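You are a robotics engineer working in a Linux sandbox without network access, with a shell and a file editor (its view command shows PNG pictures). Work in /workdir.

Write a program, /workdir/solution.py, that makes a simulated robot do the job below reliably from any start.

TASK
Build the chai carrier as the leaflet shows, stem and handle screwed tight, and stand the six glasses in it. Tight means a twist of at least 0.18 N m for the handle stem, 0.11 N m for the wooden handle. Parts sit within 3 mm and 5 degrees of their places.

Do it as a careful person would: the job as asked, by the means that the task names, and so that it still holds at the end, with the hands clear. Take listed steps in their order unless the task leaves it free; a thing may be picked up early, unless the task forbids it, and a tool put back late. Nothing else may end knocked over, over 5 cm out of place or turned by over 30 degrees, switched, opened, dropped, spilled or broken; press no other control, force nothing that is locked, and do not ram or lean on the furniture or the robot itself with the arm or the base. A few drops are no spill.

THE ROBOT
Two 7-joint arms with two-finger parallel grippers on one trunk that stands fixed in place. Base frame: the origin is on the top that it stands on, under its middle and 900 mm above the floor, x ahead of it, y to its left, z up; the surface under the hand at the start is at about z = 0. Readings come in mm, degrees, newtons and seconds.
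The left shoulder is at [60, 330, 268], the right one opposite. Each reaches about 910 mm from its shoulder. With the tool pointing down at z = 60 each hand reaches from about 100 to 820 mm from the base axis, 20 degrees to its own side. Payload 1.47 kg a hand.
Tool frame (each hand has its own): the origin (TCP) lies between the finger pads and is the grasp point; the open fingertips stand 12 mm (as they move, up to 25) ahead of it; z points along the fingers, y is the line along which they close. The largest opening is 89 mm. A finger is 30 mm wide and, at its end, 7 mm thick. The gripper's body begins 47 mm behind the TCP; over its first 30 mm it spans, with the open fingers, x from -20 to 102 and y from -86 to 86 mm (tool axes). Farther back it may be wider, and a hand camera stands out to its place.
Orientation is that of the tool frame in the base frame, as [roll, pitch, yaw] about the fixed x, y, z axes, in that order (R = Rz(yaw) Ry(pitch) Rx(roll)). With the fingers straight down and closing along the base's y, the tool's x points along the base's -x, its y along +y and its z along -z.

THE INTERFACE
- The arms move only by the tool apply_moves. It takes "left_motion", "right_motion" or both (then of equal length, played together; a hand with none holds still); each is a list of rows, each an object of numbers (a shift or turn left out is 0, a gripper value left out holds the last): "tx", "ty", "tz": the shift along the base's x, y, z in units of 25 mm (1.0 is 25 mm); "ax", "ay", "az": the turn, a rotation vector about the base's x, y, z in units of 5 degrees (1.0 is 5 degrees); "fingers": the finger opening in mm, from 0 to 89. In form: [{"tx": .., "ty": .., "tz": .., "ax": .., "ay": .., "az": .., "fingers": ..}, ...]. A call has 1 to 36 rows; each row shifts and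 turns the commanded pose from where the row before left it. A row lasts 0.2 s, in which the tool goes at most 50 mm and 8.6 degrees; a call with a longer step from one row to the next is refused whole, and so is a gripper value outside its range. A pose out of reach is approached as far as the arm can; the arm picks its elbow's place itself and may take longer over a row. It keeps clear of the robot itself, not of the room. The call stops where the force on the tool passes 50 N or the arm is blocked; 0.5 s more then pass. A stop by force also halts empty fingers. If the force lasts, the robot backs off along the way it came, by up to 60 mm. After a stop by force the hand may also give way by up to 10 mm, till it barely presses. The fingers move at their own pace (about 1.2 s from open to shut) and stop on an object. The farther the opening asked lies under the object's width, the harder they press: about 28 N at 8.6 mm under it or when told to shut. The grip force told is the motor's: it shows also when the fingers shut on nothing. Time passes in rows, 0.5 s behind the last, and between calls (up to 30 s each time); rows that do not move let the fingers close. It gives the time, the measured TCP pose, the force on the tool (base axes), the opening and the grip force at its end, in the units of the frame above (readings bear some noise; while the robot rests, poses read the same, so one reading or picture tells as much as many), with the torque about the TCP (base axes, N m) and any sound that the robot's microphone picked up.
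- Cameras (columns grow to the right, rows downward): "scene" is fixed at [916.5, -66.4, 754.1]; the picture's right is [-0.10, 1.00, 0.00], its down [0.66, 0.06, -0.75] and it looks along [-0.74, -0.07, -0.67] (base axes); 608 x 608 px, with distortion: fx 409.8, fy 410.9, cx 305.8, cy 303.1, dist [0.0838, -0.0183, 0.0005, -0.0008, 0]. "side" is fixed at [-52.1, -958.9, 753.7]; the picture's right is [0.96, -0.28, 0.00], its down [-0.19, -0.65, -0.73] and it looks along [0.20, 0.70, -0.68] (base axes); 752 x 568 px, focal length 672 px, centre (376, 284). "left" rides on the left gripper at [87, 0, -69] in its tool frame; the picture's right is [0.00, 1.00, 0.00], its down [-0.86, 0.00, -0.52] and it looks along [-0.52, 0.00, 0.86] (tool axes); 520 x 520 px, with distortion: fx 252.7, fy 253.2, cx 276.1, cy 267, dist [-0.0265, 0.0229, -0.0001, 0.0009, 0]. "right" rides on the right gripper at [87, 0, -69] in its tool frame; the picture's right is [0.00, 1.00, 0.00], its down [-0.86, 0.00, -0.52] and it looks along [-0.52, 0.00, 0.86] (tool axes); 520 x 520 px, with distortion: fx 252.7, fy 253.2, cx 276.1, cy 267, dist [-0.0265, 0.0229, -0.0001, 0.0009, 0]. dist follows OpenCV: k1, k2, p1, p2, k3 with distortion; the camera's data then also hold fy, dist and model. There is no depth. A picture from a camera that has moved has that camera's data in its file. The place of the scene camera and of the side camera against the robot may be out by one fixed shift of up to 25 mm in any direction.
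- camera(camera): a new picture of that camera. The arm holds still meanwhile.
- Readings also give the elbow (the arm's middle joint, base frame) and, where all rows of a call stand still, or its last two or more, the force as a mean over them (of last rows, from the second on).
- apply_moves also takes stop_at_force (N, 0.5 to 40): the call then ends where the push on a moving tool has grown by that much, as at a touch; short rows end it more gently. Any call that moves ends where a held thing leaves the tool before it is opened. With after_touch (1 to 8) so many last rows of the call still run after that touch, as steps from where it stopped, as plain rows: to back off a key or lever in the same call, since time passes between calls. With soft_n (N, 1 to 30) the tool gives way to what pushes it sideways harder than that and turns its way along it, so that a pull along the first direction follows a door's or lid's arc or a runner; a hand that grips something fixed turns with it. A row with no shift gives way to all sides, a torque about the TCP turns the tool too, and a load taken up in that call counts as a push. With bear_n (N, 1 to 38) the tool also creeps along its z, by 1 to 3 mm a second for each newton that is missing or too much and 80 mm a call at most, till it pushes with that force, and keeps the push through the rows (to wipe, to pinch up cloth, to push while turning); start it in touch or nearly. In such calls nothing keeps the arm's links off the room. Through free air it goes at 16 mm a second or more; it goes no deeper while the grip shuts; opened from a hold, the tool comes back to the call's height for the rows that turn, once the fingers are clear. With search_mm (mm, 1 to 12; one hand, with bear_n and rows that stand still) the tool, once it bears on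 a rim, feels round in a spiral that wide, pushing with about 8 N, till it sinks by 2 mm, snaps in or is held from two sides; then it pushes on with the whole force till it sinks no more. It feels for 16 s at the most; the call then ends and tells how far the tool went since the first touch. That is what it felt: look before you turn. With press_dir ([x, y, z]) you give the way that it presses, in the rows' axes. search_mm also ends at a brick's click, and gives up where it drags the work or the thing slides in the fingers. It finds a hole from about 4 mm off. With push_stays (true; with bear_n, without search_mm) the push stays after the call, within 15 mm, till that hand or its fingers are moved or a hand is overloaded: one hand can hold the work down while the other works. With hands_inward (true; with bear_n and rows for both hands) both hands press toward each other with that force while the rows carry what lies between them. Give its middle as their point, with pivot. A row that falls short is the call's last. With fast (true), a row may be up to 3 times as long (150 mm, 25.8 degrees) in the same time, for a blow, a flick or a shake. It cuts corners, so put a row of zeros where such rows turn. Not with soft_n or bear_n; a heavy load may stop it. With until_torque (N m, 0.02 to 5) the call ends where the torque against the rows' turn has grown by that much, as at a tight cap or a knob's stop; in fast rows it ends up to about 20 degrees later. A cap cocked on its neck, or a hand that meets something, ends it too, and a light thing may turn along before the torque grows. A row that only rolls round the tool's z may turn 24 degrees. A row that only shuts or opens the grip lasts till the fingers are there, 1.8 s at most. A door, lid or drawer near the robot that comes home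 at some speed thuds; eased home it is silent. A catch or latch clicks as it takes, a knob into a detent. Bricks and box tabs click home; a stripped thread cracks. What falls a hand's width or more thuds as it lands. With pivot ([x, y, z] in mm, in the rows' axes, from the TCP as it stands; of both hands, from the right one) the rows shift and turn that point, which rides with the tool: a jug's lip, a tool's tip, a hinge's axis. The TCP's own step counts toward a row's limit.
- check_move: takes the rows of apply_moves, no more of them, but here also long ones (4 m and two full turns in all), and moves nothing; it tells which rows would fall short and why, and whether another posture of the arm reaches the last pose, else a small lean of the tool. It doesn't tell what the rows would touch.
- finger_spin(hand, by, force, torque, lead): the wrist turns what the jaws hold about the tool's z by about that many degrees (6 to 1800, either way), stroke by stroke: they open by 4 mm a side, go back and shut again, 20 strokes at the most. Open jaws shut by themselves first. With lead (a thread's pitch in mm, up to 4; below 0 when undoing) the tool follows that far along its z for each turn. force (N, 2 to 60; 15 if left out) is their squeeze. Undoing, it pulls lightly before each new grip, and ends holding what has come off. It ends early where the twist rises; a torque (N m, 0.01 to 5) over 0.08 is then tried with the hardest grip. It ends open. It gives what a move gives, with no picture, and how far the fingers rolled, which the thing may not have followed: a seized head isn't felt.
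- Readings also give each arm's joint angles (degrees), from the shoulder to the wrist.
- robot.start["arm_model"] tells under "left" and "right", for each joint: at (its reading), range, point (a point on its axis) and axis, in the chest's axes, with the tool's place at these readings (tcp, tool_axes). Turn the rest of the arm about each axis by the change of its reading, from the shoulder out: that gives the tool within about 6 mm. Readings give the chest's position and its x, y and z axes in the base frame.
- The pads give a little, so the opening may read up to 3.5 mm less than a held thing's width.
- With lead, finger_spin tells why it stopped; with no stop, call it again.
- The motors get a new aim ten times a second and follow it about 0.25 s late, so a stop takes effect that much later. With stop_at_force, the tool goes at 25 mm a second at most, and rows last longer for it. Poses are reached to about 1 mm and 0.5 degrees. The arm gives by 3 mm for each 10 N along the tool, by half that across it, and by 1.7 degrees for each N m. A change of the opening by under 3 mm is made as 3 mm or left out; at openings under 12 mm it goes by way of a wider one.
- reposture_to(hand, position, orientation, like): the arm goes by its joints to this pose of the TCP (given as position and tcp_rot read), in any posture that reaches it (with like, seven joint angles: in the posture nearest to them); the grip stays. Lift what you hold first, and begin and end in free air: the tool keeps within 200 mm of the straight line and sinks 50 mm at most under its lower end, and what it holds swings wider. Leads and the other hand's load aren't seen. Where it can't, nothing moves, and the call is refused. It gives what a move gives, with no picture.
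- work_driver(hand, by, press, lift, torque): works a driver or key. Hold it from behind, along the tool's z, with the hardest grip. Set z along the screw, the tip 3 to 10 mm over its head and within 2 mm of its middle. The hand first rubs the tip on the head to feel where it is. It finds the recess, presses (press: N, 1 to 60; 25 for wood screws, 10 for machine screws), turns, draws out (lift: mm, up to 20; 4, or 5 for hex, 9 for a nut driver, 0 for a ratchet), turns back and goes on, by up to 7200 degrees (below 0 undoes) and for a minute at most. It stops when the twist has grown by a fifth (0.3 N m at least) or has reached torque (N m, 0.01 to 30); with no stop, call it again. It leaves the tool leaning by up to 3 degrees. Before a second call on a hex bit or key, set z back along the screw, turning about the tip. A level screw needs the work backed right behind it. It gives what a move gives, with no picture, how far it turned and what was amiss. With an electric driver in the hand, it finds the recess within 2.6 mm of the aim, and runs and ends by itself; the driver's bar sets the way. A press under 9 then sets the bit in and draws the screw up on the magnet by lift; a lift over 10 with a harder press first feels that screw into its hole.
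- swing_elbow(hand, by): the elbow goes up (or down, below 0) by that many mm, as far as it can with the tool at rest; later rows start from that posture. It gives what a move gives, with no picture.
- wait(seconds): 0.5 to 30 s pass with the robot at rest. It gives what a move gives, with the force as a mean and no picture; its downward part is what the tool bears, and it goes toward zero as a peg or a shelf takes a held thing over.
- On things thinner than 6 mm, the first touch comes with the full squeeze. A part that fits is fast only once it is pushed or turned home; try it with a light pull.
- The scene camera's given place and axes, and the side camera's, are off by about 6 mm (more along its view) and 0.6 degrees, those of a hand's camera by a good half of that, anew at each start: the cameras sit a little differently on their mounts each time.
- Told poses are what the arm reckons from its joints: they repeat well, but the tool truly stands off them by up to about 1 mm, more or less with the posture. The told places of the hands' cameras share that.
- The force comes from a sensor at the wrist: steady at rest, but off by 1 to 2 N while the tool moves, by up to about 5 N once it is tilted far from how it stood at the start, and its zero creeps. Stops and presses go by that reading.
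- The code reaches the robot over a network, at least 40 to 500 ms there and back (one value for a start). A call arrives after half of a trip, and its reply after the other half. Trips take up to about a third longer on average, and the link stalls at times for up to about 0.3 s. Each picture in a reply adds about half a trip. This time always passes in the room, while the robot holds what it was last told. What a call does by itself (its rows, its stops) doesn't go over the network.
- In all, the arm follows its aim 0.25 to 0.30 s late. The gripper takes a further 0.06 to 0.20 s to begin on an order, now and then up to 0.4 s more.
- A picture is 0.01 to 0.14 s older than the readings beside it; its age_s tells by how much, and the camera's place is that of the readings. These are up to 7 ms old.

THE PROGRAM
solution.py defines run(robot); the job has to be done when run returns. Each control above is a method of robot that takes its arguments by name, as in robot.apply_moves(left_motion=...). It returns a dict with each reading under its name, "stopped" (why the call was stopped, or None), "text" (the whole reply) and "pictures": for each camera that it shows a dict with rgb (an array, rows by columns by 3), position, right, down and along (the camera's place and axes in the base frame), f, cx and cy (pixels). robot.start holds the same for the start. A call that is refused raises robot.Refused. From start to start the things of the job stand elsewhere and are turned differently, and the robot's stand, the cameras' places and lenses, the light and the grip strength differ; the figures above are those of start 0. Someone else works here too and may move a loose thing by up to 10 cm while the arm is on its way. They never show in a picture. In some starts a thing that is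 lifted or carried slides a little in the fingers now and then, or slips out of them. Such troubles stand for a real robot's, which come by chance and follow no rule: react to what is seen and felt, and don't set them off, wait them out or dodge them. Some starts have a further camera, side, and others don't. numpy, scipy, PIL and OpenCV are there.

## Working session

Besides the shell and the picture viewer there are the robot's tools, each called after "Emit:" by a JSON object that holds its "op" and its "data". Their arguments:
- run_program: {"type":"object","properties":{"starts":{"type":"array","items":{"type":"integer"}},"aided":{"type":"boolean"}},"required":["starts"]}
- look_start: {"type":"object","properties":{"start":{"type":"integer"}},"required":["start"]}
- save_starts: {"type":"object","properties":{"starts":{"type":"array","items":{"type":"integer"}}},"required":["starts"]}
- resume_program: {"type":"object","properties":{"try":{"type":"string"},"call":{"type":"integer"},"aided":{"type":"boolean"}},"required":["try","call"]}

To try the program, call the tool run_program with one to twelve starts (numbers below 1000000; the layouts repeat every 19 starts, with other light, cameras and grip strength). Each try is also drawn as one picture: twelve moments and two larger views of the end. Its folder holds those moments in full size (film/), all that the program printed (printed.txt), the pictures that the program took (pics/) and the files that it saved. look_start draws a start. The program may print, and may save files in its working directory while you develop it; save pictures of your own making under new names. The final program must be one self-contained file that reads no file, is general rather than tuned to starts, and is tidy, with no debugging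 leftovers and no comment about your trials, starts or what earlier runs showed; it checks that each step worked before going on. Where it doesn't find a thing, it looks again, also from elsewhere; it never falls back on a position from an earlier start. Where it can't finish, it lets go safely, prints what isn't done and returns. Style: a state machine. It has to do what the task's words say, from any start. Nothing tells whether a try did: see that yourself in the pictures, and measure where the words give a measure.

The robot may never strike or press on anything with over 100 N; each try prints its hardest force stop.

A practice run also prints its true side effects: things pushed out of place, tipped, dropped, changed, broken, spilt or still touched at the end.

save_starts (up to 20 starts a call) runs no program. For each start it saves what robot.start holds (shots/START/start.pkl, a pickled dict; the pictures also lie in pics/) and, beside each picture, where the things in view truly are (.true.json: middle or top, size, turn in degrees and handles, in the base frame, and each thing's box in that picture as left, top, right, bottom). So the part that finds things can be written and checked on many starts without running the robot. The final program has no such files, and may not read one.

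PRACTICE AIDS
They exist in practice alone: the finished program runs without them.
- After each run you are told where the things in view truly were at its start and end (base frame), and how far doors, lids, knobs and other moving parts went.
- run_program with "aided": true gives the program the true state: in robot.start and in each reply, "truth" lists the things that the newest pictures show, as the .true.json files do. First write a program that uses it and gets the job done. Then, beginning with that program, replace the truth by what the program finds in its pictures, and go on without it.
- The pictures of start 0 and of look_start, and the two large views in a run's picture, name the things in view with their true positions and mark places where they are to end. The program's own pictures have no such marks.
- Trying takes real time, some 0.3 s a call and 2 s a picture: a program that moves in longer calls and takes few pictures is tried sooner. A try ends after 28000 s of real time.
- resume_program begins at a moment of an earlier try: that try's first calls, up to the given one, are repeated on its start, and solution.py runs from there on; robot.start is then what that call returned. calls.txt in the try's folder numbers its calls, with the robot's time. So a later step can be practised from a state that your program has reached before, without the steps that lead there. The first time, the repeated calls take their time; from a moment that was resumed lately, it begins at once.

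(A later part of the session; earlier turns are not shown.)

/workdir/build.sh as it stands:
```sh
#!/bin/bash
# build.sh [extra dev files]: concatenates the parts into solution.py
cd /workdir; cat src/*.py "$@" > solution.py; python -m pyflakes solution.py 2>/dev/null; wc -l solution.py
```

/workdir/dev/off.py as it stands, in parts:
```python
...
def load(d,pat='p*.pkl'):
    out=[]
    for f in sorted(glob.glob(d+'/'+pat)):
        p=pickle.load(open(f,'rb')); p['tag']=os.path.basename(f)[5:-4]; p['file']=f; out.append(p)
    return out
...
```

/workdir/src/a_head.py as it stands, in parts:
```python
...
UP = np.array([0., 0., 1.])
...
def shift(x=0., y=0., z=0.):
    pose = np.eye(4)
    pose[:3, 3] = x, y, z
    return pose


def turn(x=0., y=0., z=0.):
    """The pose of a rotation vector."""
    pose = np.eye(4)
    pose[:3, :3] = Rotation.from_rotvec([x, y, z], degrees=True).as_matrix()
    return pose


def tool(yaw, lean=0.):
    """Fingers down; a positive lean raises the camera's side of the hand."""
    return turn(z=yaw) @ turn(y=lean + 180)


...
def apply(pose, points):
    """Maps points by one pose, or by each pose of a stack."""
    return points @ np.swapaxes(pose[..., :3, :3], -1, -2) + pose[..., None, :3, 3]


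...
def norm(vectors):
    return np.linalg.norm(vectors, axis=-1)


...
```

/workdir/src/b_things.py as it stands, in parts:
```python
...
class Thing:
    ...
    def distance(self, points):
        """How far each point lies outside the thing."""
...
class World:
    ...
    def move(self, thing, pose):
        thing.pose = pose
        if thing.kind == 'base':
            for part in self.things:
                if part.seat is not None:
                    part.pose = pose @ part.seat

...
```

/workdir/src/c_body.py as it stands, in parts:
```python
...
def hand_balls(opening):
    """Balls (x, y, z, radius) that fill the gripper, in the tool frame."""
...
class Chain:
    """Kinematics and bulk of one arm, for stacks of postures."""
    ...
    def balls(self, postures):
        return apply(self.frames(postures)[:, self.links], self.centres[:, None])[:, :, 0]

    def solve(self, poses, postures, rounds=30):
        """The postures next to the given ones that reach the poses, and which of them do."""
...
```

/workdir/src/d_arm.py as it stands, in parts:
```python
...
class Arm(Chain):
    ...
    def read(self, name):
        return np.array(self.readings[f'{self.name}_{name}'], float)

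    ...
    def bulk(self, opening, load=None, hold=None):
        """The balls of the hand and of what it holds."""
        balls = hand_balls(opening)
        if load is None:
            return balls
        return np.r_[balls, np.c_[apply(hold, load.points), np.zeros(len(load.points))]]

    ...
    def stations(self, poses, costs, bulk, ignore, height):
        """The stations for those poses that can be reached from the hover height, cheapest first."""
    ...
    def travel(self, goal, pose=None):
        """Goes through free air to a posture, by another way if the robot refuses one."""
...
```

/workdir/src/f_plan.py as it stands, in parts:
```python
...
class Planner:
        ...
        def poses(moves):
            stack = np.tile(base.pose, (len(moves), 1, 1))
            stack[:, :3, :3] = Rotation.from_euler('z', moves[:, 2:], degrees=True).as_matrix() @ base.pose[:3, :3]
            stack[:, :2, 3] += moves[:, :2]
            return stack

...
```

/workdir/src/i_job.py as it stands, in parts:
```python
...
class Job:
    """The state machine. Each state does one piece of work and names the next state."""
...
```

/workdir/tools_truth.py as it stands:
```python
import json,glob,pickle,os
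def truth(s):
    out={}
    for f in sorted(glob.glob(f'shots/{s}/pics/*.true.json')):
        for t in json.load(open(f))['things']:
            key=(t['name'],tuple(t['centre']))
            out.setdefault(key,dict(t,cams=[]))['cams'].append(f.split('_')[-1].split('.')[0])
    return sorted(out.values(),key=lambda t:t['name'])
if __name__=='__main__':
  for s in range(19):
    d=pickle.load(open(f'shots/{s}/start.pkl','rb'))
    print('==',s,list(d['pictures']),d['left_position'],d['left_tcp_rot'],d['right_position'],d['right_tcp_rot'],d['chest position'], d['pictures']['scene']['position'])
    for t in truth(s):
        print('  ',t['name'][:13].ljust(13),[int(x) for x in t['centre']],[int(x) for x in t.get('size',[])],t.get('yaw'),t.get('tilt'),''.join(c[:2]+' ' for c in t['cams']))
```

```bash
cd /workdir && sed -n '/fit_rack/,$p' runs/023_start0/log.txt | cut -c1-200 | head -30; awk '$1>185 && $1<240' runs/023_start0/moves.txt | cut -c1-150
```

```text
 196.4 fit_rack
 196.4 grasp rack[ 236. -528.   23.] plan(25,right,g0)
 199.9   picture 24 grasp
 199.9   follow rack[ 236. -528.   23.] moved [-0.7 -0.2] true-est [0.1 1.  0. ] yaw -101.0 est 78.8 tilt 0 score 0.68 seen 0.86
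 207.0   grasped w 41.9 hold [-0.3  0.  13.8] F [ 0.5 -0.9  0.2] q [-45.7 -13.6  -3.5 170.5  -2.   23.   53.9]
 215.1   picture 25 carry
 215.1   inspect  [-1.6  0.  13.4] w 41.6 true-est(tool) [ 1.6 -0.4  0.3] tilt 0 
 220.6   inserted off [0. 0.] F [ 0.4 -0.4 -1.2] T [0.06, 0.07, 0.01]
 224.4   picture 26 insert
 224.4   inspect  [-1.3  0.  13. ] w 41.6 true-est(tool) [ 1.8 -0.5  1.3] tilt 1 
 229.1   picture 27 insert
 229.1   inspect  [-1.5 -0.2 13.1] w 41.6 true-est(tool) [ 1.3 -0.5  0.3] tilt 1 
 233.9   picture 28 insert
 233.9   inspect  [-1.8 -0.  13.7] w 41.6 true-est(tool) [ 1.4 -0.2  1.1] tilt 1 
 233.9 TROUBLE in insert : the rack does not go in
 233.9 recover
 233.9 put_back right
 237.1 TROUBLE in put_back : the right hand cannot get there
 237.1 recover
 237.1 put_back right
 238.9 TROUBLE in put_back : the right hand cannot get there
 238.9 recover
 238.9 put_back right
 240.8 TROUBLE in put_back : the right hand cannot get there
 240.8 recover
 240.8 put_back right
 242.7 TROUBLE in put_back : the right hand cannot get there
 242.7 give_up
 252.9 END troubles 5 real 352 cpu 15
 187.2 apply_moves right 4 {} [ 202.2 -319.    92.2] w 13.5 F [ 0.1 -0.1 -1.6] T [-0.04, 0.09, -0.01] q [  8.4 -26.2   0.5 165.7  -2.9  70.3  -4.4]  
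 188.9 apply_moves right 5 {'stop_at_force': 3} [ 202.3 -319.1   69.2] w 13.5 F [ 0.   0.  -1.6] T [-0.05, 0.07, 0.0] q [  8.3 -21.4   0.5 167.1  -3.1
 190.8 apply_moves right 6 {} [ 202.9 -317.9   62.8] w 13.5 F [ 0.2  0.1 -1.8] T [-0.05, 0.1, 0.0] q [  8.5 -19.8   0.7 167.3  -3.1  62.4  -4.1]  
 193.0 apply_moves right 3 {} [ 202.9 -318.    55. ] w 13.5 F [0.8 0.1 1.8] T [-0.08, 0.07, 0.0] q [  8.5 -18.1   0.7 167.6  -3.3  60.3  -3.9]  
 194.9 apply_moves right 4 {} [ 201.6 -318.2   78.8] w 27.7 F [-0.1  0.1 -1. ] T [-0.07, 0.06, 0.01] q [  8.6 -23.8   0.7 166.8  -2.9  66.8  -4.3]  
 196.4 apply_moves right 4 {} [ 201.9 -317.9  179.8] w 27.7 F [ 0.1 -0.1 -1.2] T [-0.04, 0.1, -0.01] q [  8.8 -38.    0.8 157.2  -2.5  90.4  -5.5]  
 197.8 reposture_to left 0 {} [ 71.  652.5 348.2] w 88.8 F [-0.2 -0.1  0.4] T [0.02, -0.01, -0.01] q [-85.  -30.1  -2.3 125.1  -1.   85.    1. ]  
 199.9 reposture_to right 0 {} [ 235.3 -527.8  169.4] w 27.7 F [ 0.4 -0.1  0. ] T [0.02, 0.07, 0.01] q [-46.  -39.3  -2.2 160.6  -1.9  58.7  54.5]  
 202.9 apply_moves right 6 {} [ 234.6 -527.7   75.9] w 59.7 F [ 0.4 -0.4 -0.2] T [0.07, 0.08, 0.01] q [-46.  -24.7  -3.2 169.1  -2.2  35.5  54.1]  
 205.5 apply_moves right 9 {'stop_at_force': 7} [ 234.8 -528.3   33.8] w 59.7 F [ 0.5 -0.5  0. ] T [0.08, 0.08, 0.0] q [-45.7 -13.6  -3.6 170.5  -2.  
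 207.0 apply_moves right 1 {} [ 234.8 -528.4   33.9] w 41.9 F [ 0.5 -0.9  0.2] T [0.08, 0.1, -0.01] q [-45.7 -13.6  -3.5 170.5  -2.   23.   53.9]  
 208.5 apply_moves right 4 {} [ 234.3 -527.6   53.3] w 41.6 F [ 0.5 -0.5 -1.2] T [0.07, 0.07, 0.02] q [-45.9 -19.3  -3.4 170.2  -2.2  28.9  54. ]  
 210.0 apply_moves right 4 {} [ 234.2 -527.9  169.6] w 41.6 F [ 0.8 -0.4 -1.3] T [0.06, 0.11, 0.0] q [-45.9 -39.6  -2.8 160.7  -2.   58.7  54.2]  
 211.0 reposture_to left 0 {} [ 71.  652.5 348.2] w 88.8 F [-0.2 -0.1  0.1] T [0.02, -0.02, 0.0] q [-85.  -30.1  -2.3 125.1  -1.   85.    1. ]  
 213.1 reposture_to right 0 {} [ 312.9 -367.9  169.7] w 41.6 F [ 0.4 -0.5 -1.3] T [0.08, 0.06, 0.01] q [ -7.4 -41.6  -1.4 161.8  -0.7  59.8  -2.6]  
 215.1 reposture_to right 0 {} [ 272.4 -200.1  169.7] w 41.6 F [ 0.5 -0.5 -1.1] T [0.08, 0.09, 0.01] q [ 30.6 -43.7   0.7 163.    0.8  60.5 -59.5]  
 217.0 apply_moves right 3 {} [ 272.2 -198.7  117.6] w 41.6 F [ 0.3 -0.4 -1. ] T [0.05, 0.06, 0.03] q [ 30.7 -36.1   1.6 167.9   0.5  49.  -58.7]  
 218.7 apply_moves right 5 {'stop_at_force': 3} [ 272.8 -199.    95.6] w 41.6 F [ 0.5 -0.5 -1.2] T [0.08, 0.07, 0.01] q [ 30.6 -32.    1.7 169.7   0.4
 220.6 apply_moves right 6 {} [ 273.1 -199.    88. ] w 41.6 F [ 0.4 -0.4 -1.2] T [0.06, 0.07, 0.01] q [ 30.6 -30.6   1.3 170.4   0.8  40.8 -58.8]  
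 221.8 apply_moves right 2 {} [ 273.1 -199.    87.9] w 41.6 F [ 0.4 -0.4 -1.1] T [0.05, 0.07, 0.01] q [ 30.6 -30.5   1.3 170.4   0.8  40.8 -58.8]  
 222.8 apply_moves right 1 {'stop_at_force': 3} [ 273.5 -198.9   87.1] w 41.6 F [ 0.4 -0.6 -1.3] T [0.05, 0.07, 0.01] q [ 30.6 -30.3   1.3 170.3   0.8
 224.4 apply_moves right 4 {} [ 272.6 -198.3  113.3] w 41.6 F [ 0.4 -0.5 -1.2] T [0.07, 0.07, 0.0] q [ 30.8 -35.4   1.3 168.3   0.8  47.7 -58.7]  
 225.8 apply_moves right 2 {} [ 272.6 -199.1  105.4] w 41.6 F [ 0.4 -0.4 -1.2] T [0.06, 0.07, 0.01] q [ 30.6 -34.4   1.9 169.3   0.4  45.5 -58. ]  
 227.6 apply_moves right 5 {'stop_at_force': 3} [ 272.6 -198.9   89.6] w 41.6 F [ 0.3 -0.5 -1.3] T [0.07, 0.06, 0.01] q [ 30.6 -31.3   1.9 170.5   0.3
 229.1 apply_moves right 4 {} [ 272.7 -198.6  116.4] w 41.6 F [ 0.4 -0.5 -1.6] T [0.09, 0.07, 0.0] q [ 30.7 -36.3   1.8 168.2   0.4  48.3 -58. ]  
 230.6 apply_moves right 2 {} [ 273.1 -198.6  106. ] w 41.6 F [ 0.4 -0.5 -1.3] T [0.07, 0.06, 0.01] q [ 30.8 -33.8   1.5 168.7   0.4  45.9 -58.6]  
 232.3 apply_moves right 5 {'stop_at_force': 3} [ 273.  -198.7   90.8] w 41.6 F [ 0.5 -0.7 -1.3] T [0.1, 0.08, 0.0] q [ 30.7 -30.8   1.5 169.9   0.3  
 233.9 apply_moves right 4 {} [ 273.3 -198.4  116.8] w 41.6 F [ 0.4 -0.6 -1.2] T [0.1, 0.06, 0.02] q [ 30.8 -35.6   1.4 167.7   0.3  48.6 -58.7]  
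 236.1 apply_moves right 6 {} [ 273.4 -198.8  169.8] w 41.6 F [ 0.4 -0.7 -1.5] T [0.11, 0.07, 0.02] q [ 30.9 -42.3   1.1 162.    0.2  61.  -58.8]  
 237.1 reposture_to left 0 {} [ 71.  652.5 348.2] w 88.8 F [ 0.  -0.1  0.3] T [0.02, 0.01, 0.0] q [-85.  -30.1  -2.3 125.1  -1.   85.    1. ]  
 238.0 apply_moves right 1 {} [ 273.4 -198.7  169.6] w 41.6 F [ 0.3 -0.7 -1.3] T [0.11, 0.06, 0.01] q [ 30.9 -42.2   1.2 162.    0.2  61.  -58.8]  
 238.9 reposture_to left 0 {} [ 71.  652.5 348.2] w 88.8 F [-0.2 -0.2  0.3] T [0.04, -0.01, 0.0] q [-85.  -30.1  -2.3 125.1  -1.   85.    1. ]  
 239.8 apply_moves right 1 {} [ 273.4 -198.7  169.6] w 41.6 F [ 0.4 -0.7 -1.4] T [0.11, 0.07, 0.02] q [ 30.9 -42.2   1.2 162.    0.2  61.  -58.8]  
```

```bash
cd /workdir && awk '$1>221 && $1<234' runs/023_start0/moves.txt | cut -c130-260; python - <<'E'
import pickle,glob
s=pickle.load(open(glob.glob('/workdir/shots/*/start.pkl')[0],'rb'))
print(s['arm_model']['right']['range'])
E
grep -n "check_move" runs/023_start0/calls.txt | tail -3 | cut -c1-400; tail -30 runs/023_start0/calls.txt | cut -c1-200 | head -12
```

```text
0.8  40.8 -58.8]  
0.3   1.3 170.3   0.8  40.5 -58.8] stopped in row 1 (right hand): the force on the tool changed by as muc 
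.8  47.7 -58.7]  
0.4  45.5 -58. ]  
1.3   1.9 170.5   0.3  41.1 -58. ] stopped in row 5 (right hand): the force on the tool changed by as muc 
.4  48.3 -58. ]  
0.4  45.9 -58.6]  
8   1.5 169.9   0.3  41.8 -58.6] stopped in row 5 (right hand): the force on the tool changed by as muc 
.3  48.6 -58.7]  
[[-175.0, 175.0], [-116.0, 118.0], [-175.0, 175.0], [-3.0, 181.0], [-175.0, 175.0], [-95.0, 178.0], [-175.0, 175.0]]
121:121 185.2 s check_move
132:132 200.1 s check_move
142:142 215.3 s check_move
141 215.1 s reposture_to
142 215.3 s check_move
143 215.4 s camera
144 217.0 s apply_moves
145 218.7 s apply_moves
146 220.6 s apply_moves
147 221.8 s apply_moves
148 222.8 s apply_moves
149 224.4 s apply_moves
150 224.5 s camera
151 225.8 s apply_moves
152 227.6 s apply_moves
```

```bash
cd /workdir && for s in 2 9 10 11; do echo == $s; grep -h "REFUSED" runs/023_start$s/log.txt | cut -c1-260 | head -5; done; grep -h "fell short" -B3 runs/023_start2/log.txt | cut -c1-200 | head; awk '$1>243 && $1<252' runs/023_start2/moves.txt | cut -c1-230
```

```text
== 2
 389.5   REFUSED reposture_to was refused: it found no way there; nothing moved right [-18.  -49.1  -0.4 163.   -1.9  96.1  -3.1] -> [-34.6 -50.1  -0.4 163.5   4.8  96.2   9.3] other [-85.1 -29.9  -2.2 124.9  -1.   85.2   1.1]
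 389.5   REFUSED reposture_to was refused: it found no way there; nothing moved right [-18.  -49.1  -0.4 163.   -1.9  96.1  -3.1] -> [-33.1 -50.   -0.5 163.4   4.2  96.1   6.5] other [-85.1 -29.9  -2.2 124.9  -1.   85.2   1.1]
 392.0   REFUSED reposture_to was refused: it found no way there; nothing moved right [-32.6 -49.8  -1.2 162.8   4.2  96.3   8.7] -> [-34.6 -50.1  -0.4 163.5   4.8  96.2   9.3] other [-85.1 -29.9  -2.2 124.9  -1.   85.2   1.1]
 392.0   REFUSED reposture_to was refused: it found no way there; nothing moved right [-32.6 -49.8  -1.2 162.8   4.2  96.3   8.7] -> [-33.6 -50.3  -0.6 163.4   4.6  96.7   9.5] other [-85.1 -29.9  -2.2 124.9  -1.   85.2   1.1]
 393.8   REFUSED reposture_to was refused: it found no way there; nothing moved right [-32.1 -49.6  -1.8 161.6   4.5  96.4   7.5] -> [-34.6 -50.1  -0.4 163.5   4.8  96.2   9.3] other [-85.1 -29.9  -2.2 124.9  -1.   85.2   1.1]
== 9
 644.2   REFUSED reposture_to was refused: it found no way there; nothing moved right [ 79.1  43.  -47.6  39.3   9.6  88.6  58. ] -> [ 95.9  59.3 -52.7  52.2  -1.7  84.8  92.9] other [-85.3 -29.9  -2.  124.8  -0.9  85.3   0.9]
 646.5   REFUSED reposture_to was refused: it found no way there; nothing moved right [ 87.5  52.2 -49.9  41.6   5.5  87.9  77.9] -> [ 95.9  59.3 -52.7  52.2  -1.7  84.8  92.9] other [-85.3 -29.9  -2.  124.8  -0.9  85.3   0.9]
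 647.7   REFUSED reposture_to was refused: it found no way there; nothing moved right [ 88.3  53.9 -49.6  42.    3.8  87.7  75.1] -> [ 95.9  59.3 -52.7  52.2  -1.7  84.8  92.9] other [-85.3 -29.9  -2.  124.8  -0.9  85.3   0.9]
 649.0   REFUSED reposture_to was refused: it found no way there; nothing moved right [ 92.2  57.3 -52.1  46.8   0.2  86.4  82.1] -> [ 95.9  59.3 -52.7  52.2  -1.7  84.8  92.9] other [-85.3 -29.9  -2.  124.8  -0.9  85.3   0.9]
 650.2   REFUSED reposture_to was refused: it found no way there; nothing moved right [ 93.3  57.2 -52.7  48.8   0.1  85.7  84.7] -> [ 95.9  59.3 -52.7  52.2  -1.7  84.8  92.9] other [-85.3 -29.9  -2.  124.8  -0.9  85.3   0.9]
== 10
 235.4   REFUSED reposture_to was refused: it found no way there; nothing moved left [ 37.5 -26.8   2.5 146.4   4.   91.3   4.5] -> [  58.4   27.7    2.2   95.3   27.3  110.5 -152.5] other [-84.8 -30.3  -2.3 125.2  -1.2  84.8   1.2]
 370.8   REFUSED reposture_to was refused: it found no way there; nothing moved right [-84.7 -30.3  -2.4 125.2  -1.2  84.8   1.3] -> [-88. -30.   0. 125.   0.  85.   0.] other [ 39.5  37.7  46.9  80.5 -27.9  73.7 140.9]
 372.0   REFUSED reposture_to was refused: it found no way there; nothing moved right [-82.9 -29.   -3.3 124.5  -1.   85.1  -3.9] -> [-88. -30.   0. 125.   0.  85.   0.] other [ 39.6  37.7  46.8  80.5 -27.8  73.8 140.9]
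 373.0   REFUSED reposture_to was refused: it found no way there; nothing moved right [-84.  -30.   -2.  124.9  -2.   84.8   1.1] -> [-88. -30.   0. 125.   0.  85.   0.] other [ 39.6  37.7  46.8  80.5 -27.8  73.8 140.9]
 373.9   REFUSED reposture_to was refused: it found no way there; nothing moved right [-83.6 -31.7  -2.8 124.9  -3.8  85.3  -2.4] -> [-88. -30.   0. 125.   0.  85.   0.] other [ 39.6  37.7  46.8  80.5 -27.8  73.8 140.9]
== 11
 268.6   REFUSED reposture_to was refused: it found no way there; nothing moved left [-18.7 -41.7  27.8 149.2 -14.6  84.1  55.3] -> [ 47.1 -53.   57.8 173.  -27.8  83.1 109. ] other [-85.  -29.8  -2.2 124.8  -1.1  85.2   1.3]
 317.7   REFUSED reposture_to was refused: it found no way there; nothing moved left [-16.3 -38.4  27.5 149.1  -9.3  78.7  56. ] -> [ 51.2 -47.2  57.7 173.  -16.7  72.8 109.6] other [-84.9 -30.2  -2.3 125.1  -1.2  84.9   1.1]
 241.8 grasp glass[  46. -233.   42.] plan(78,right,g30)
 245.6   picture 25 grasp
 245.6   follow glass[  46. -233.   42.] moved [ 2.8 -0.5] true-est [-0.5  0.6  0.5] yaw 19.0 est 28.9 tilt 0 score 0.32 seen 1.00
 250.4 TROUBLE in grasp : the arm fell short
--
 561.5   picture 53 carry
 561.5   inspect  [24.4  0.  42.3] w 14.0 true-est(tool) [-0.7  0.6  0.1] tilt 0 
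 568.0   inserted off [0. 0.] F [-1.5  1.6  2. ] T [-0.06, -0.03, -0.06]
 569.4 TROUBLE in put_back : the arm fell short
 569.4 recover
 243.8 reposture_to left 0 {} [ 71.4 652.7 348.1] w 88.8 F [-0.4  0.   0.4] T [0.01, -0.06, -0.01] q [-85.  -30.1  -2.1 125.1  -1.3  85.    1.4]  
 245.6 reposture_to right 0 {} [  45.4 -233.1  235.7] w 68.8 F [ 0.2  0.8 -0.6] T [-0.16, 0.0, -0.02] q [ 96.6 -51.4   2.4 154.8   0.4 106.4  -2.4]  
 248.6 apply_moves right 6 {} [  48.8 -233.9  118.8] w 68.8 F [ 0.5  1.  -0.5] T [-0.16, 0.04, -0.03] q [ 98.  -43.8   3.2 171.   -0.1  82.9  -4.2]  
 250.4 apply_moves right 9 {'stop_at_force': 7} [  48.9 -233.9  103.8] w 68.8 F [ 0.2  0.8 -0.2] T [-0.14, 0.02, -0.02] q [ 97.8 -41.6   3.4 172.6   0.1  78.9  -4.2]  
```

```bash
cd /workdir && sed -n 1,22p runs/023_start2/log.txt | cut -c1-330; cat dev/feas.py; ls shots | head -30
```

```text
   0.0 survey
  68.0   follow base[ 224. -250.   39.] moved [-0.4  0. ] true-est [ 0.7 -0.3  0. ] yaw -90.0 est 89.8 tilt 0 score 0.63 seen 1.00
  77.9   parts True base[ 225. -251.   39.] rack[ 134. -551.   23.] handle[ 379. -603.   32.] stem[149.  40.  13.]_ pillar[ 379. -430.   36.] pillar[ 379. -551.   36.] pillar[ 378. -471.   36.] pillar[ 388. -462.    7.]_ glass[216. 155.  42.] glass[ 362. -280.   42.] glass[367. 123.  42.] glass[359.  25.  42.] glass[289. -67.  4
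  77.9 clear_site
  77.9 slide_base [ 224.7 -262.8   -0. ]
  77.9 fit_pillar
  77.9 grasp pillar[ 379. -430.   36.] plan(25,right,g0)
  86.8   picture 12 grasp
  86.8   follow pillar[ 379. -430.   36.] moved [ 1.  -0.8] true-est [-0.6  1.   0. ] yaw 90.0 est -55.2 tilt 0 score 0.71 seen 1.00
  95.5   grasped w 14.0 hold [-0.4  0.  48.7] F [-0.1 -0.1  0.1] q [-23.2  -5.    5.8 156.3   1.2  28.7 111.9]
 102.6   picture 13 carry
 102.6   follow base[ 225. -251.   39.] moved [-0.9  0.2] true-est [0.2 0.6 0. ] yaw -90.0 est 90.0 tilt 0 score 0.67 seen 0.67
 102.6   inspect  [-0.4  0.  48.7] w 14.0 true-est(tool) [ 0.5 -1.  -1.3] tilt 0 
 109.0   inserted off [0. 0.] F [ 0.3  0.2 -0.7] T [-0.04, 0.04, 0.01]
 114.1   picture 14 confirm
 114.1   follow base[ 224. -251.   39.] moved [ 0.2 -0.1] true-est [0.  0.7 0. ] yaw -90.0 est 90.0 tilt 0 score 0.65 seen 0.67
 114.1   shows pillar[ 296. -133.   36.] True score 0.39 [ 0.1 -0.1  0. ] true-est [0.  0.7 0. ] yaw 160.0 est 120.0 tilt 0
 114.1 fit_pillar
 114.1 grasp pillar[ 378. -471.   36.] plan(30,right,g0)
 120.4   picture 15 grasp
 120.4   follow pillar[ 378. -471.   36.] moved [ 0.8 -0.5] true-est [-0.1  1.3  0. ] yaw 90.0 est -6.7 tilt 0 score 0.71 seen 1.00
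 128.1   grasped w 13.6 hold [-0.1  0.  48.4] F [0.4 0.2 0. ] q [-23.8  -2.6  -0.1 153.6   0.   29.  103. ]
import sys,pickle,time; sys.path.insert(0,'/workdir')
exec(''.join(open(f'/workdir/src/{n}.py').read() for n in['a_head','b_things','c_body','d_arm','f_plan']))
from tools_truth import truth
np.set_printoptions(precision=0,suppress=True,linewidth=170)
def world_of(T):
    w=World()
    for t in T:
        c=np.array(t['centre'],float); n=t['name']; y=t.get('yaw',0)
        k={'carrier base':'base','glass rack':'rack','brass pillar':'pillar','chai glass':'glass','handle stem':'stem','wooden handle':'handle'}.get(n)
        if not k: continue
        if k=='stem': P=lying(c,y)@shift(z=-45)
        else: P=shift(*c)@turn(z=y)@shift(z=-{'base':39,'rack':3,'pillar':30,'glass':43,'handle':16}[k])
        w.things.append(Thing(k,P))
        if k=='rack': w.things.append(Thing('rest',P@shift(z=-20)))
        if k in('pillar','handle'): w.things.append(Thing('board',shift(c[0],c[1])@turn(z=90))); w.edge=c[0]+25
    return w
class R: pass
def desc(p):
    if p is None: return 'NONE'
    l=np.degrees(np.arctan2(-p.grip.pose[0,2],-p.grip.pose[2,2]))
    return f'{p.arm.name[0]} cost {p.cost:.0f} lean {l:.0f} at {p.grip.pose[:2,3]} pick {p.picks[0].cost:.0f} {p.picks[0].posture}'
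if __name__=='__main__':
  for s in map(int,sys.argv[1:]):
    r=R(); r.start=pickle.load(open(f'shots/{s}/start.pkl','rb')); rd=dict(r.start); w=world_of(truth(s))
    arms=[Arm(r,n,rd,w) for n in('right','left')]; arms[0].other,arms[1].other=arms[1],arms[0]
    for a in arms: rd[a.name+'_joint angles']=a.PARK
    P=Planner(w,arms); t0=time.time(); base=w.one('base')
    site,way=P.site(); print('==',s,'site',(site-base.pose)[:2,3],round(heading(site[:,0])-heading(base.pose[:,0])),[(t.kind,t.place) for t in way],round(time.time()-t0,1))
    w.move(base,site)
    def tg(t,seat): return [(0,base.pose@seat@sp) for sp in spins(t.kind)]
    def do(t,seat,T=None,**k):
        p=P.plan(t,T or tg(t,seat),**k); pl=p and P.places(p.arm,t,p.grip,T or tg(t,seat))[0]
        if not p or p.cost>float(__import__('os').environ.get('C',75)): print('  ',t.kind,t.place,desc(p),p and f'place {pl.cost:.0f} {pl.posture}')
        if seat is not None: t.seat=seat; t.pose=base.pose@seat
        elif p: t.pose=pl.pose@inverse(p.grip.pose)
    for t,c in zip(w.all('pillar'),CORNERS): do(t,shift(*c-10*UP))
    do(w.one('rack'),shift(z=56))
    st=w.one('stem'); do(st,None,[(c,shift(*p)@sp) for c,p in P.spots(st) for sp in spins('stem')[::2]])
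    if st.upright: do(st,shift(z=62),leans=(0,))
    st.seat=shift(z=62); st.pose=base.pose@st.seat
    for t,c in zip(w.all('glass'),PADS): do(t,shift(*c))
    do(w.one('handle'),shift(z=140),leans=(0,))
    print('   time',round(time.time()-t0,1))
0
1
10
11
12
13
14
15
16
17
18
2
3
4
5
6
7
8
9
```

```bash
cd /workdir && cat > dev/e15.py <<'E'
import pickle
def run(robot):
    j=Job(robot); R,L=j.arms; rng=np.random.default_rng(int(abs(robot.start['right_position'][0]*10))+int(robot.start['pictures']['scene']['rgb'].sum()%1000)); out=[]
    j.world.edge=430
    for arm in (R,L):
        s=np.sign(arm.shoulder[1]); arm.other.travel(arm.other.PARK)
        for it in range(9):
            p=shift(rng.uniform(150,330),s*rng.uniform(-100,450),260)@tool(rng.uniform(0,360),rng.choice([0,0,0,15,-15,30,-30,45,-45]))
            st=arm.stations([p],0,arm.bulk(60),[],0)
            if not st: continue
            try: arm.travel(st[0].posture,st[0].hover); arm.move(float(rng.choice([28,60,69])))
            except Trouble as t: continue
            for k in range(28):
                mode=rng.integers(4); a=arm.aim.copy(); z=rng.uniform(20,130)
                tgt={0:(60,s*330),1:(60,s*330),2:(0,0),3:(60,-s*330)}[mode]
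                ang=rng.uniform(-100,100) if mode>1 else s*rng.uniform(-125,45); d=np.array([np.cos(np.radians(ang)),np.sin(np.radians(ang)),0])
                yaw=turn(z=rng.uniform(-60,60)); a1=yaw@a; a1[:3,3]=np.r_[tgt,0]+d*rng.uniform(280,300)+UP*260
                if mode==0:
                    a1[:3,3]=np.r_[tgt,0]+d*rng.uniform(130,280)+UP*260; steps=[a1]+[shift(z=-8*i)@a1 for i in range(1,31)]
                else:
                    a2=shift(z=z-260)@a1; steps=[a1,a2]+[shift(*(-d*8*i))@a2 for i in range(1,31)]
                rows,_=arm.rows(steps,5000,500)
                try: txt=robot.check_move(**{arm.name+'_motion':rows})['text']
                except robot.Refused as e: txt='REF '+str(e)
                out.append(dict(arm=arm.name,q=arm.posture,oq=arm.other.posture,w=arm.opening,ow=arm.other.opening,aim=arm.aim,steps=steps,text=txt,mode=mode))
    pickle.dump((robot.start['arm_model'],robot.start['chest position'],out),open('probe.pkl','wb'))
E
./build.sh dev/e15.py
```

```text
1524 solution.py
```

Emit:
{"op": "run_program", "data": {"starts": [0,19], "aided": true}}

```text
start 0: the program ran to its end; ended at 174 s after 490 calls; force stops 0; side effects: none; picture: runs/024_start0/film.png
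truly, at the start (base frame, mm): carrier base middle [274.0, -200.0, 39.0], turned -90.0 degrees; glass rack middle [235.0, -527.0, 23.0], turned -101.0 degrees; brass pillar middle [429.0, -380.0, 36.0], turned 90.0 degrees; brass pillar middle [429.0, -420.0, 36.0], turned 90.0 degrees; brass pillar middle [429.0, -460.0, 36.0], turned 90.0 degrees; brass pillar middle [429.0, -500.0, 36.0], turned 90.0 degrees; chai glass middle [25.0, -160.0, 43.0], turned -34.0 degrees; chai glass middle [417.0, -12.0, 43.0], turned 159.0 degrees; chai glass middle [178.0, -12.0, 43.0], turned -57.0 degrees; chai glass middle [397.0, 263.0, 43.0], turned 88.0 degrees; chai glass middle [278.0, 202.0, 43.0], turned 43.0 degrees; chai glass middle [322.0, 101.0, 43.0], turned -10.0 degrees; handle stem middle [420.0, -199.0, 13.0], turned 58.0 degrees; wooden handle middle [429.0, -552.0, 32.0], turned 0.0 degrees; parts board middle [429.0, -470.0, 12.0], turned -90.0 degrees; leaflet middle [591.0, -21.0, 133.0], turned -91.0 degrees
truly, at the end (base frame, mm): carrier base middle [274.0, -200.0, 39.0], turned -90.0 degrees; glass rack middle [235.0, -527.0, 23.0], turned -101.0 degrees; brass pillar middle [429.0, -380.0, 36.0], turned 90.0 degrees; brass pillar middle [429.0, -420.0, 36.0], turned 90.0 degrees; brass pillar middle [429.0, -460.0, 36.0], turned 90.0 degrees; brass pillar middle [429.0, -500.0, 36.0], turned 90.0 degrees; chai glass middle [25.0, -160.0, 43.0], turned -34.0 degrees; chai glass middle [417.0, -12.0, 43.0], turned 159.0 degrees; chai glass middle [178.0, -12.0, 43.0], turned -57.0 degrees; chai glass middle [397.0, 263.0, 43.0], turned 88.0 degrees; chai glass middle [278.0, 202.0, 43.0], turned 43.0 degrees; chai glass middle [322.0, 101.0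, 43.0], turned -10.0 degrees; handle stem middle [420.0, -199.0, 13.0], turned 58.0 degrees; wooden handle middle [429.0, -552.0, 32.0], turned 0.0 degrees; plate rest middle [235.0, -527.0, 10.0], turned -101.0 degrees

start 19: the program ran to its end; ended at 192 s after 524 calls; force stops 0; side effects: none; picture: runs/024_start19/film.png
truly, at the start (base frame, mm): carrier base middle [274.0, -200.0, 39.0], turned -90.0 degrees; glass rack middle [235.0, -527.0, 23.0], turned -101.0 degrees; brass pillar middle [429.0, -380.0, 36.0], turned 90.0 degrees; brass pillar middle [429.0, -420.0, 36.0], turned 90.0 degrees; brass pillar middle [429.0, -460.0, 36.0], turned 90.0 degrees; brass pillar middle [429.0, -500.0, 36.0], turned 90.0 degrees; chai glass middle [25.0, -160.0, 43.0], turned -34.0 degrees; chai glass middle [417.0, -12.0, 43.0], turned 159.0 degrees; chai glass middle [178.0, -12.0, 43.0], turned -57.0 degrees; chai glass middle [397.0, 263.0, 43.0], turned 88.0 degrees; chai glass middle [278.0, 202.0, 43.0], turned 43.0 degrees; chai glass middle [322.0, 101.0, 43.0], turned -10.0 degrees; handle stem middle [420.0, -199.0, 13.0], turned 58.0 degrees; wooden handle middle [429.0, -552.0, 32.0], turned 0.0 degrees; leaflet middle [591.0, -21.0, 133.0], turned -91.0 degrees; parts board middle [429.0, -470.0, 12.0], turned -90.0 degrees
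truly, at the end (base frame, mm): carrier base middle [274.0, -200.0, 39.0], turned -90.0 degrees; glass rack middle [235.0, -527.0, 23.0], turned -101.0 degrees; brass pillar middle [429.0, -380.0, 36.0], turned 90.0 degrees; brass pillar middle [429.0, -420.0, 36.0], turned 90.0 degrees; brass pillar middle [429.0, -460.0, 36.0], turned 90.0 degrees; brass pillar middle [429.0, -500.0, 36.0], turned 90.0 degrees; chai glass middle [25.0, -160.0, 43.0], turned -34.0 degrees; chai glass middle [417.0, -12.0, 43.0], turned 159.0 degrees; chai glass middle [178.0, -12.0, 43.0], turned -57.0 degrees; chai glass middle [397.0, 263.0, 43.0], turned 88.0 degrees; chai glass middle [278.0, 202.0, 43.0], turned 43.0 degrees; chai glass middle [322.0, 101.0, 43.0], turned -10.0 degrees; handle stem middle [420.0, -199.0, 13.0], turned 58.0 degrees; wooden handle middle [429.0, -552.0, 32.0], turned 0.0 degrees; plate rest middle [235.0, -527.0, 10.0], turned -101.0 degrees
truly, parts that move: spray bottle trigger turns from 0 (shut) to 20 (open) degrees: -0 at the start, -0 to -0 on the way, -0 at the end
```

```bash
cd /workdir && python - <<'E'
import pickle,glob,re,collections
C=collections.Counter(); ex={}
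for f in glob.glob('runs/024_*/probe.pkl'):
    m,ch,out=pickle.load(open(f,'rb'))
    for o in out:
        k=re.sub(r'-?\d+(\.\d+)?','N',o['text']); k=re.sub(r'(row N[^;]*; )+','R; ',k)[:230]; C[k]+=1; ex[k]=o['text']
for k,n in C.most_common(8): print(n,ex[k][:700],'\n')
print(len(C))
E
```

```text
349 left hand would fall short: row 19, 20, 21, 22, 23, 24, 25, 26, 27, 28, 29, 30, 31, 32 (row 19: the arm would meet the robot's body; short by 3.0 mm and 0.0 degrees; no clear posture reaches the last pose from here) 

322 right hand would fall short: row 27, 28, 29, 30, 31, 32 (row 27: the arm would meet the robot's body; short by 6.0 mm and 0.0 degrees; no clear posture reaches the last pose from here) 

136 every row is in reach 

36 left hand would fall short: row 32 (row 32: the arm would meet the robot's body; short by 6.0 mm and 0.0 degrees; no clear posture reaches the last pose from here; it does with the tool turned by [-12.0, 9.0, 0.0] degrees about the base axes) 

29 right hand would fall short: row 26, 27, 28, 29, 30, 31 (row 26: the arm would meet the robot's body; short by 6.0 mm and 0.0 degrees; another posture of the arm reaches the last pose) 

29 left hand would fall short: row 1, 2, 3, 4, 5, 6, 7, 8, 9, 10, 11, 12, 13, 14, 15, 16, 17, 18, 19, 20, 21, 22, 23, 24, 25, 26, 27, 28, 29, 30, 31 (row 1: joint 2, 7 at its end (1 is at the shoulder); short by 3.0 mm and 1.0 degrees; another posture of the arm reaches the last pose) 

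23 right hand would fall short: row 3, 4, 5, 6, 7, 8, 9, 10, 11, 12, 13, 14, 15, 16, 17, 18, 19, 20, 21, 22, 23, 24, 25, 26, 27, 28, 29, 30, 31 (row 3: the arm would meet the robot's body; short by 8.0 mm and 0.0 degrees; no clear posture reaches the last pose from here; it does with the tool turned by [-29.0, -7.0, 0.0] degrees about the base axes) 

7
```

```bash
cd /workdir && cat > dev/k1.py <<'E'
exec(open('/workdir/dev/off.py').read())
import re
def interp(a,b,n):
    sp=Rotation.from_matrix(b[:3,:3]@a[:3,:3].T).as_rotvec(degrees=True)
    return [shift(*(a[:3,3]+(b-a)[:3,3]*t))@turn(*(sp*t))@shift(*-a[:3,3])@a for t in np.linspace(0,1,n+1)[1:]]
D=[]
for f in glob.glob('/workdir/runs/024_*/probe.pkl'):
    m,ch,out=pickle.load(open(f,'rb')); C={n:Chain(m[n],np.array(ch)) for n in m if n in('left','right')}
    for o in out:
        c=C[o['arm']]; g=re.search(r'\(row (\d+): (.*?); short by ([\d.]+) mm and ([\d.]+)',o['text'])
        last=len(o['steps'])
        if g:
            last=int(g[1])-1
            if 'body' not in g[2] or last<(1 if o['mode']==0 else 2): continue
        q=o['q'][None]; a=o['aim']; ok=True; path=[]
        for b in o['steps'][:last]:
            for p in interp(a,b,1+int(norm((b-a)[:3,3])/25)): q,good=c.solve(p[None],q,4)
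            a=b; path.append(q[0])
        if g:
            b=o['steps'][last]; q,good=c.solve(interp(a,b,16)[max(0,min(15,int(round(16*(1-float(g[3])/8)))-1))][None],q,4)
        D.append(dict(arm=o['arm'],q=q[0],oq=o['oq'],w=o['w'],hit=bool(g),mode=o['mode'],path=np.array(path),good=good[0]))
pickle.dump((m,ch,D),open('/tmp/bound.pkl','wb')); print(len(D),sum(d['hit'] for d in D),sum(d['good'] for d in D))
E
python dev/k1.py
cat > dev/k2.py <<'E'
exec(open('/workdir/dev/off.py').read())
import collections
m,ch,D=pickle.load(open('/tmp/bound.pkl','rb')); C={n:Chain(m[n],np.array(ch)) for n in ('left','right')}
trunk=[Thing('mast',shift())]+[Thing('column',shift(60,s*330)) for s in(-1,1)]
def pairs(d,q=None):
    c=C[d['arm']]; q=(d['q'] if q is None else q)[None]; own=c.balls(q)[0]; hb=hand_balls(d['w']); P=np.r_[own,apply(c.poses(q)[0],hb[:,:3])]; r=np.r_[c.radii,hb[:,3]]
    names=[f'L{l}.{i}' for i,l in enumerate(c.links)]+[f'H{i}' if i<11 else 'K' if (i-11)%11<2 else 'F' for i in range(len(hb))]; L=np.r_[c.links,np.full(len(hb),7)]
    out=[]
    for t in trunk:
        g=t.distance(P)-r
        out+=[(g[i],names[i],t.kind,P[i,2]) for i in np.flatnonzero(L>=3)]
    for j in np.flatnonzero(L<=1):
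        out+=[(norm(P[i]-P[j])-r[i]-r[j],names[i],names[j],P[i,2]) for i in np.flatnonzero(L>=4)]
    return sorted(out)
if __name__=='__main__':
    G=collections.defaultdict(list)
    for d in D:
        if d['hit'] and d['good']: g=pairs(d)[0]; G[g[1:3]].append(g[0])
    for k,v in sorted(G.items(),key=lambda kv:-len(kv[1])): print(k,len(v),np.percentile(v,[0,10,50,90,100]))
    print('free',np.percentile([pairs(d)[0][0] for d in D if not d['hit']],[0,10,50]))
E
python dev/k2.py
```

```text
385 249 250
('F', 'column') 27 [ 5.3 20.8 31.  38.9 40.1]
('K', 'mast') 25 [-31.  -29.5 -21.   -8.2   1.1]
('F', 'mast') 18 [-25.  -21.1  -7.    8.    9.9]
('K', 'column') 16 [14.1 18.5 28.4 36.7 38.5]
('H10', 'mast') 10 [-28.9 -25.7 -12.3   1.9  19.9]
('H10', 'L1.2') 5 [-4.5 -2.8  9.6 11.7 13. ]
('H10', 'column') 5 [ 9.2 11.9 16.4 29.2 33.9]
('H2', 'mast') 5 [-17.7 -15.8 -12.5  -3.4  -0.9]
('H10', 'L0.1') 4 [ 7.   8.1 11.  13.9 14.9]
('H0', 'mast') 4 [-24.5 -24.3 -21.8 -18.2 -17.6]
('L5.16', 'mast') 4 [-32.7 -32.  -28.1  -4.4   4.7]
('L4.13', 'L1.2') 4 [-21.1 -18.4  -6.2  15.9  22.7]
('K', 'L0.0') 3 [ 5.2  6.3 10.4 14.3 15.3]
('L5.15', 'mast') 3 [-37.5 -36.1 -30.3 -30.1 -30.1]
('L3.9', 'mast') 3 [-53.1 -50.3 -39.4  52.1  75. ]
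('H10', 'L0.0') 3 [-0.4  1.2  7.5 12.3 13.5]
('K', 'L1.2') 2 [-29.  -28.3 -25.7 -23.1 -22.5]
('L4.11', 'L1.3') 2 [34.4 34.5 35.  35.5 35.6]
('H8', 'mast') 2 [-26.  -25.6 -23.8 -21.9 -21.5]
('L4.12', 'L1.3') 2 [15.2 15.9 18.7 21.5 22.2]
('H3', 'L0.0') 1 [11.2 11.2 11.2 11.2 11.2]
('H1', 'mast') 1 [-16. -16. -16. -16. -16.]
('L3.10', 'mast') 1 [-38. -38. -38. -38. -38.]
('L4.13', 'L0.0') 1 [25.5 25.5 25.5 25.5 25.5]
('L4.11', 'L1.4') 1 [161.6 161.6 161.6 161.6 161.6]
('H3', 'mast') 1 [-20.8 -20.8 -20.8 -20.8 -20.8]
('L4.12', 'mast') 1 [-24.1 -24.1 -24.1 -24.1 -24.1]
('L4.13', 'mast') 1 [-17.3 -17.3 -17.3 -17.3 -17.3]
('L5.17', 'mast') 1 [-29.4 -29.4 -29.4 -29.4 -29.4]
('H4', 'mast') 1 [-8.5 -8.5 -8.5 -8.5 -8.5]
('K', 'L0.1') 1 [27.9 27.9 27.9 27.9 27.9]
free [-33.1  -1.   57.4]
```

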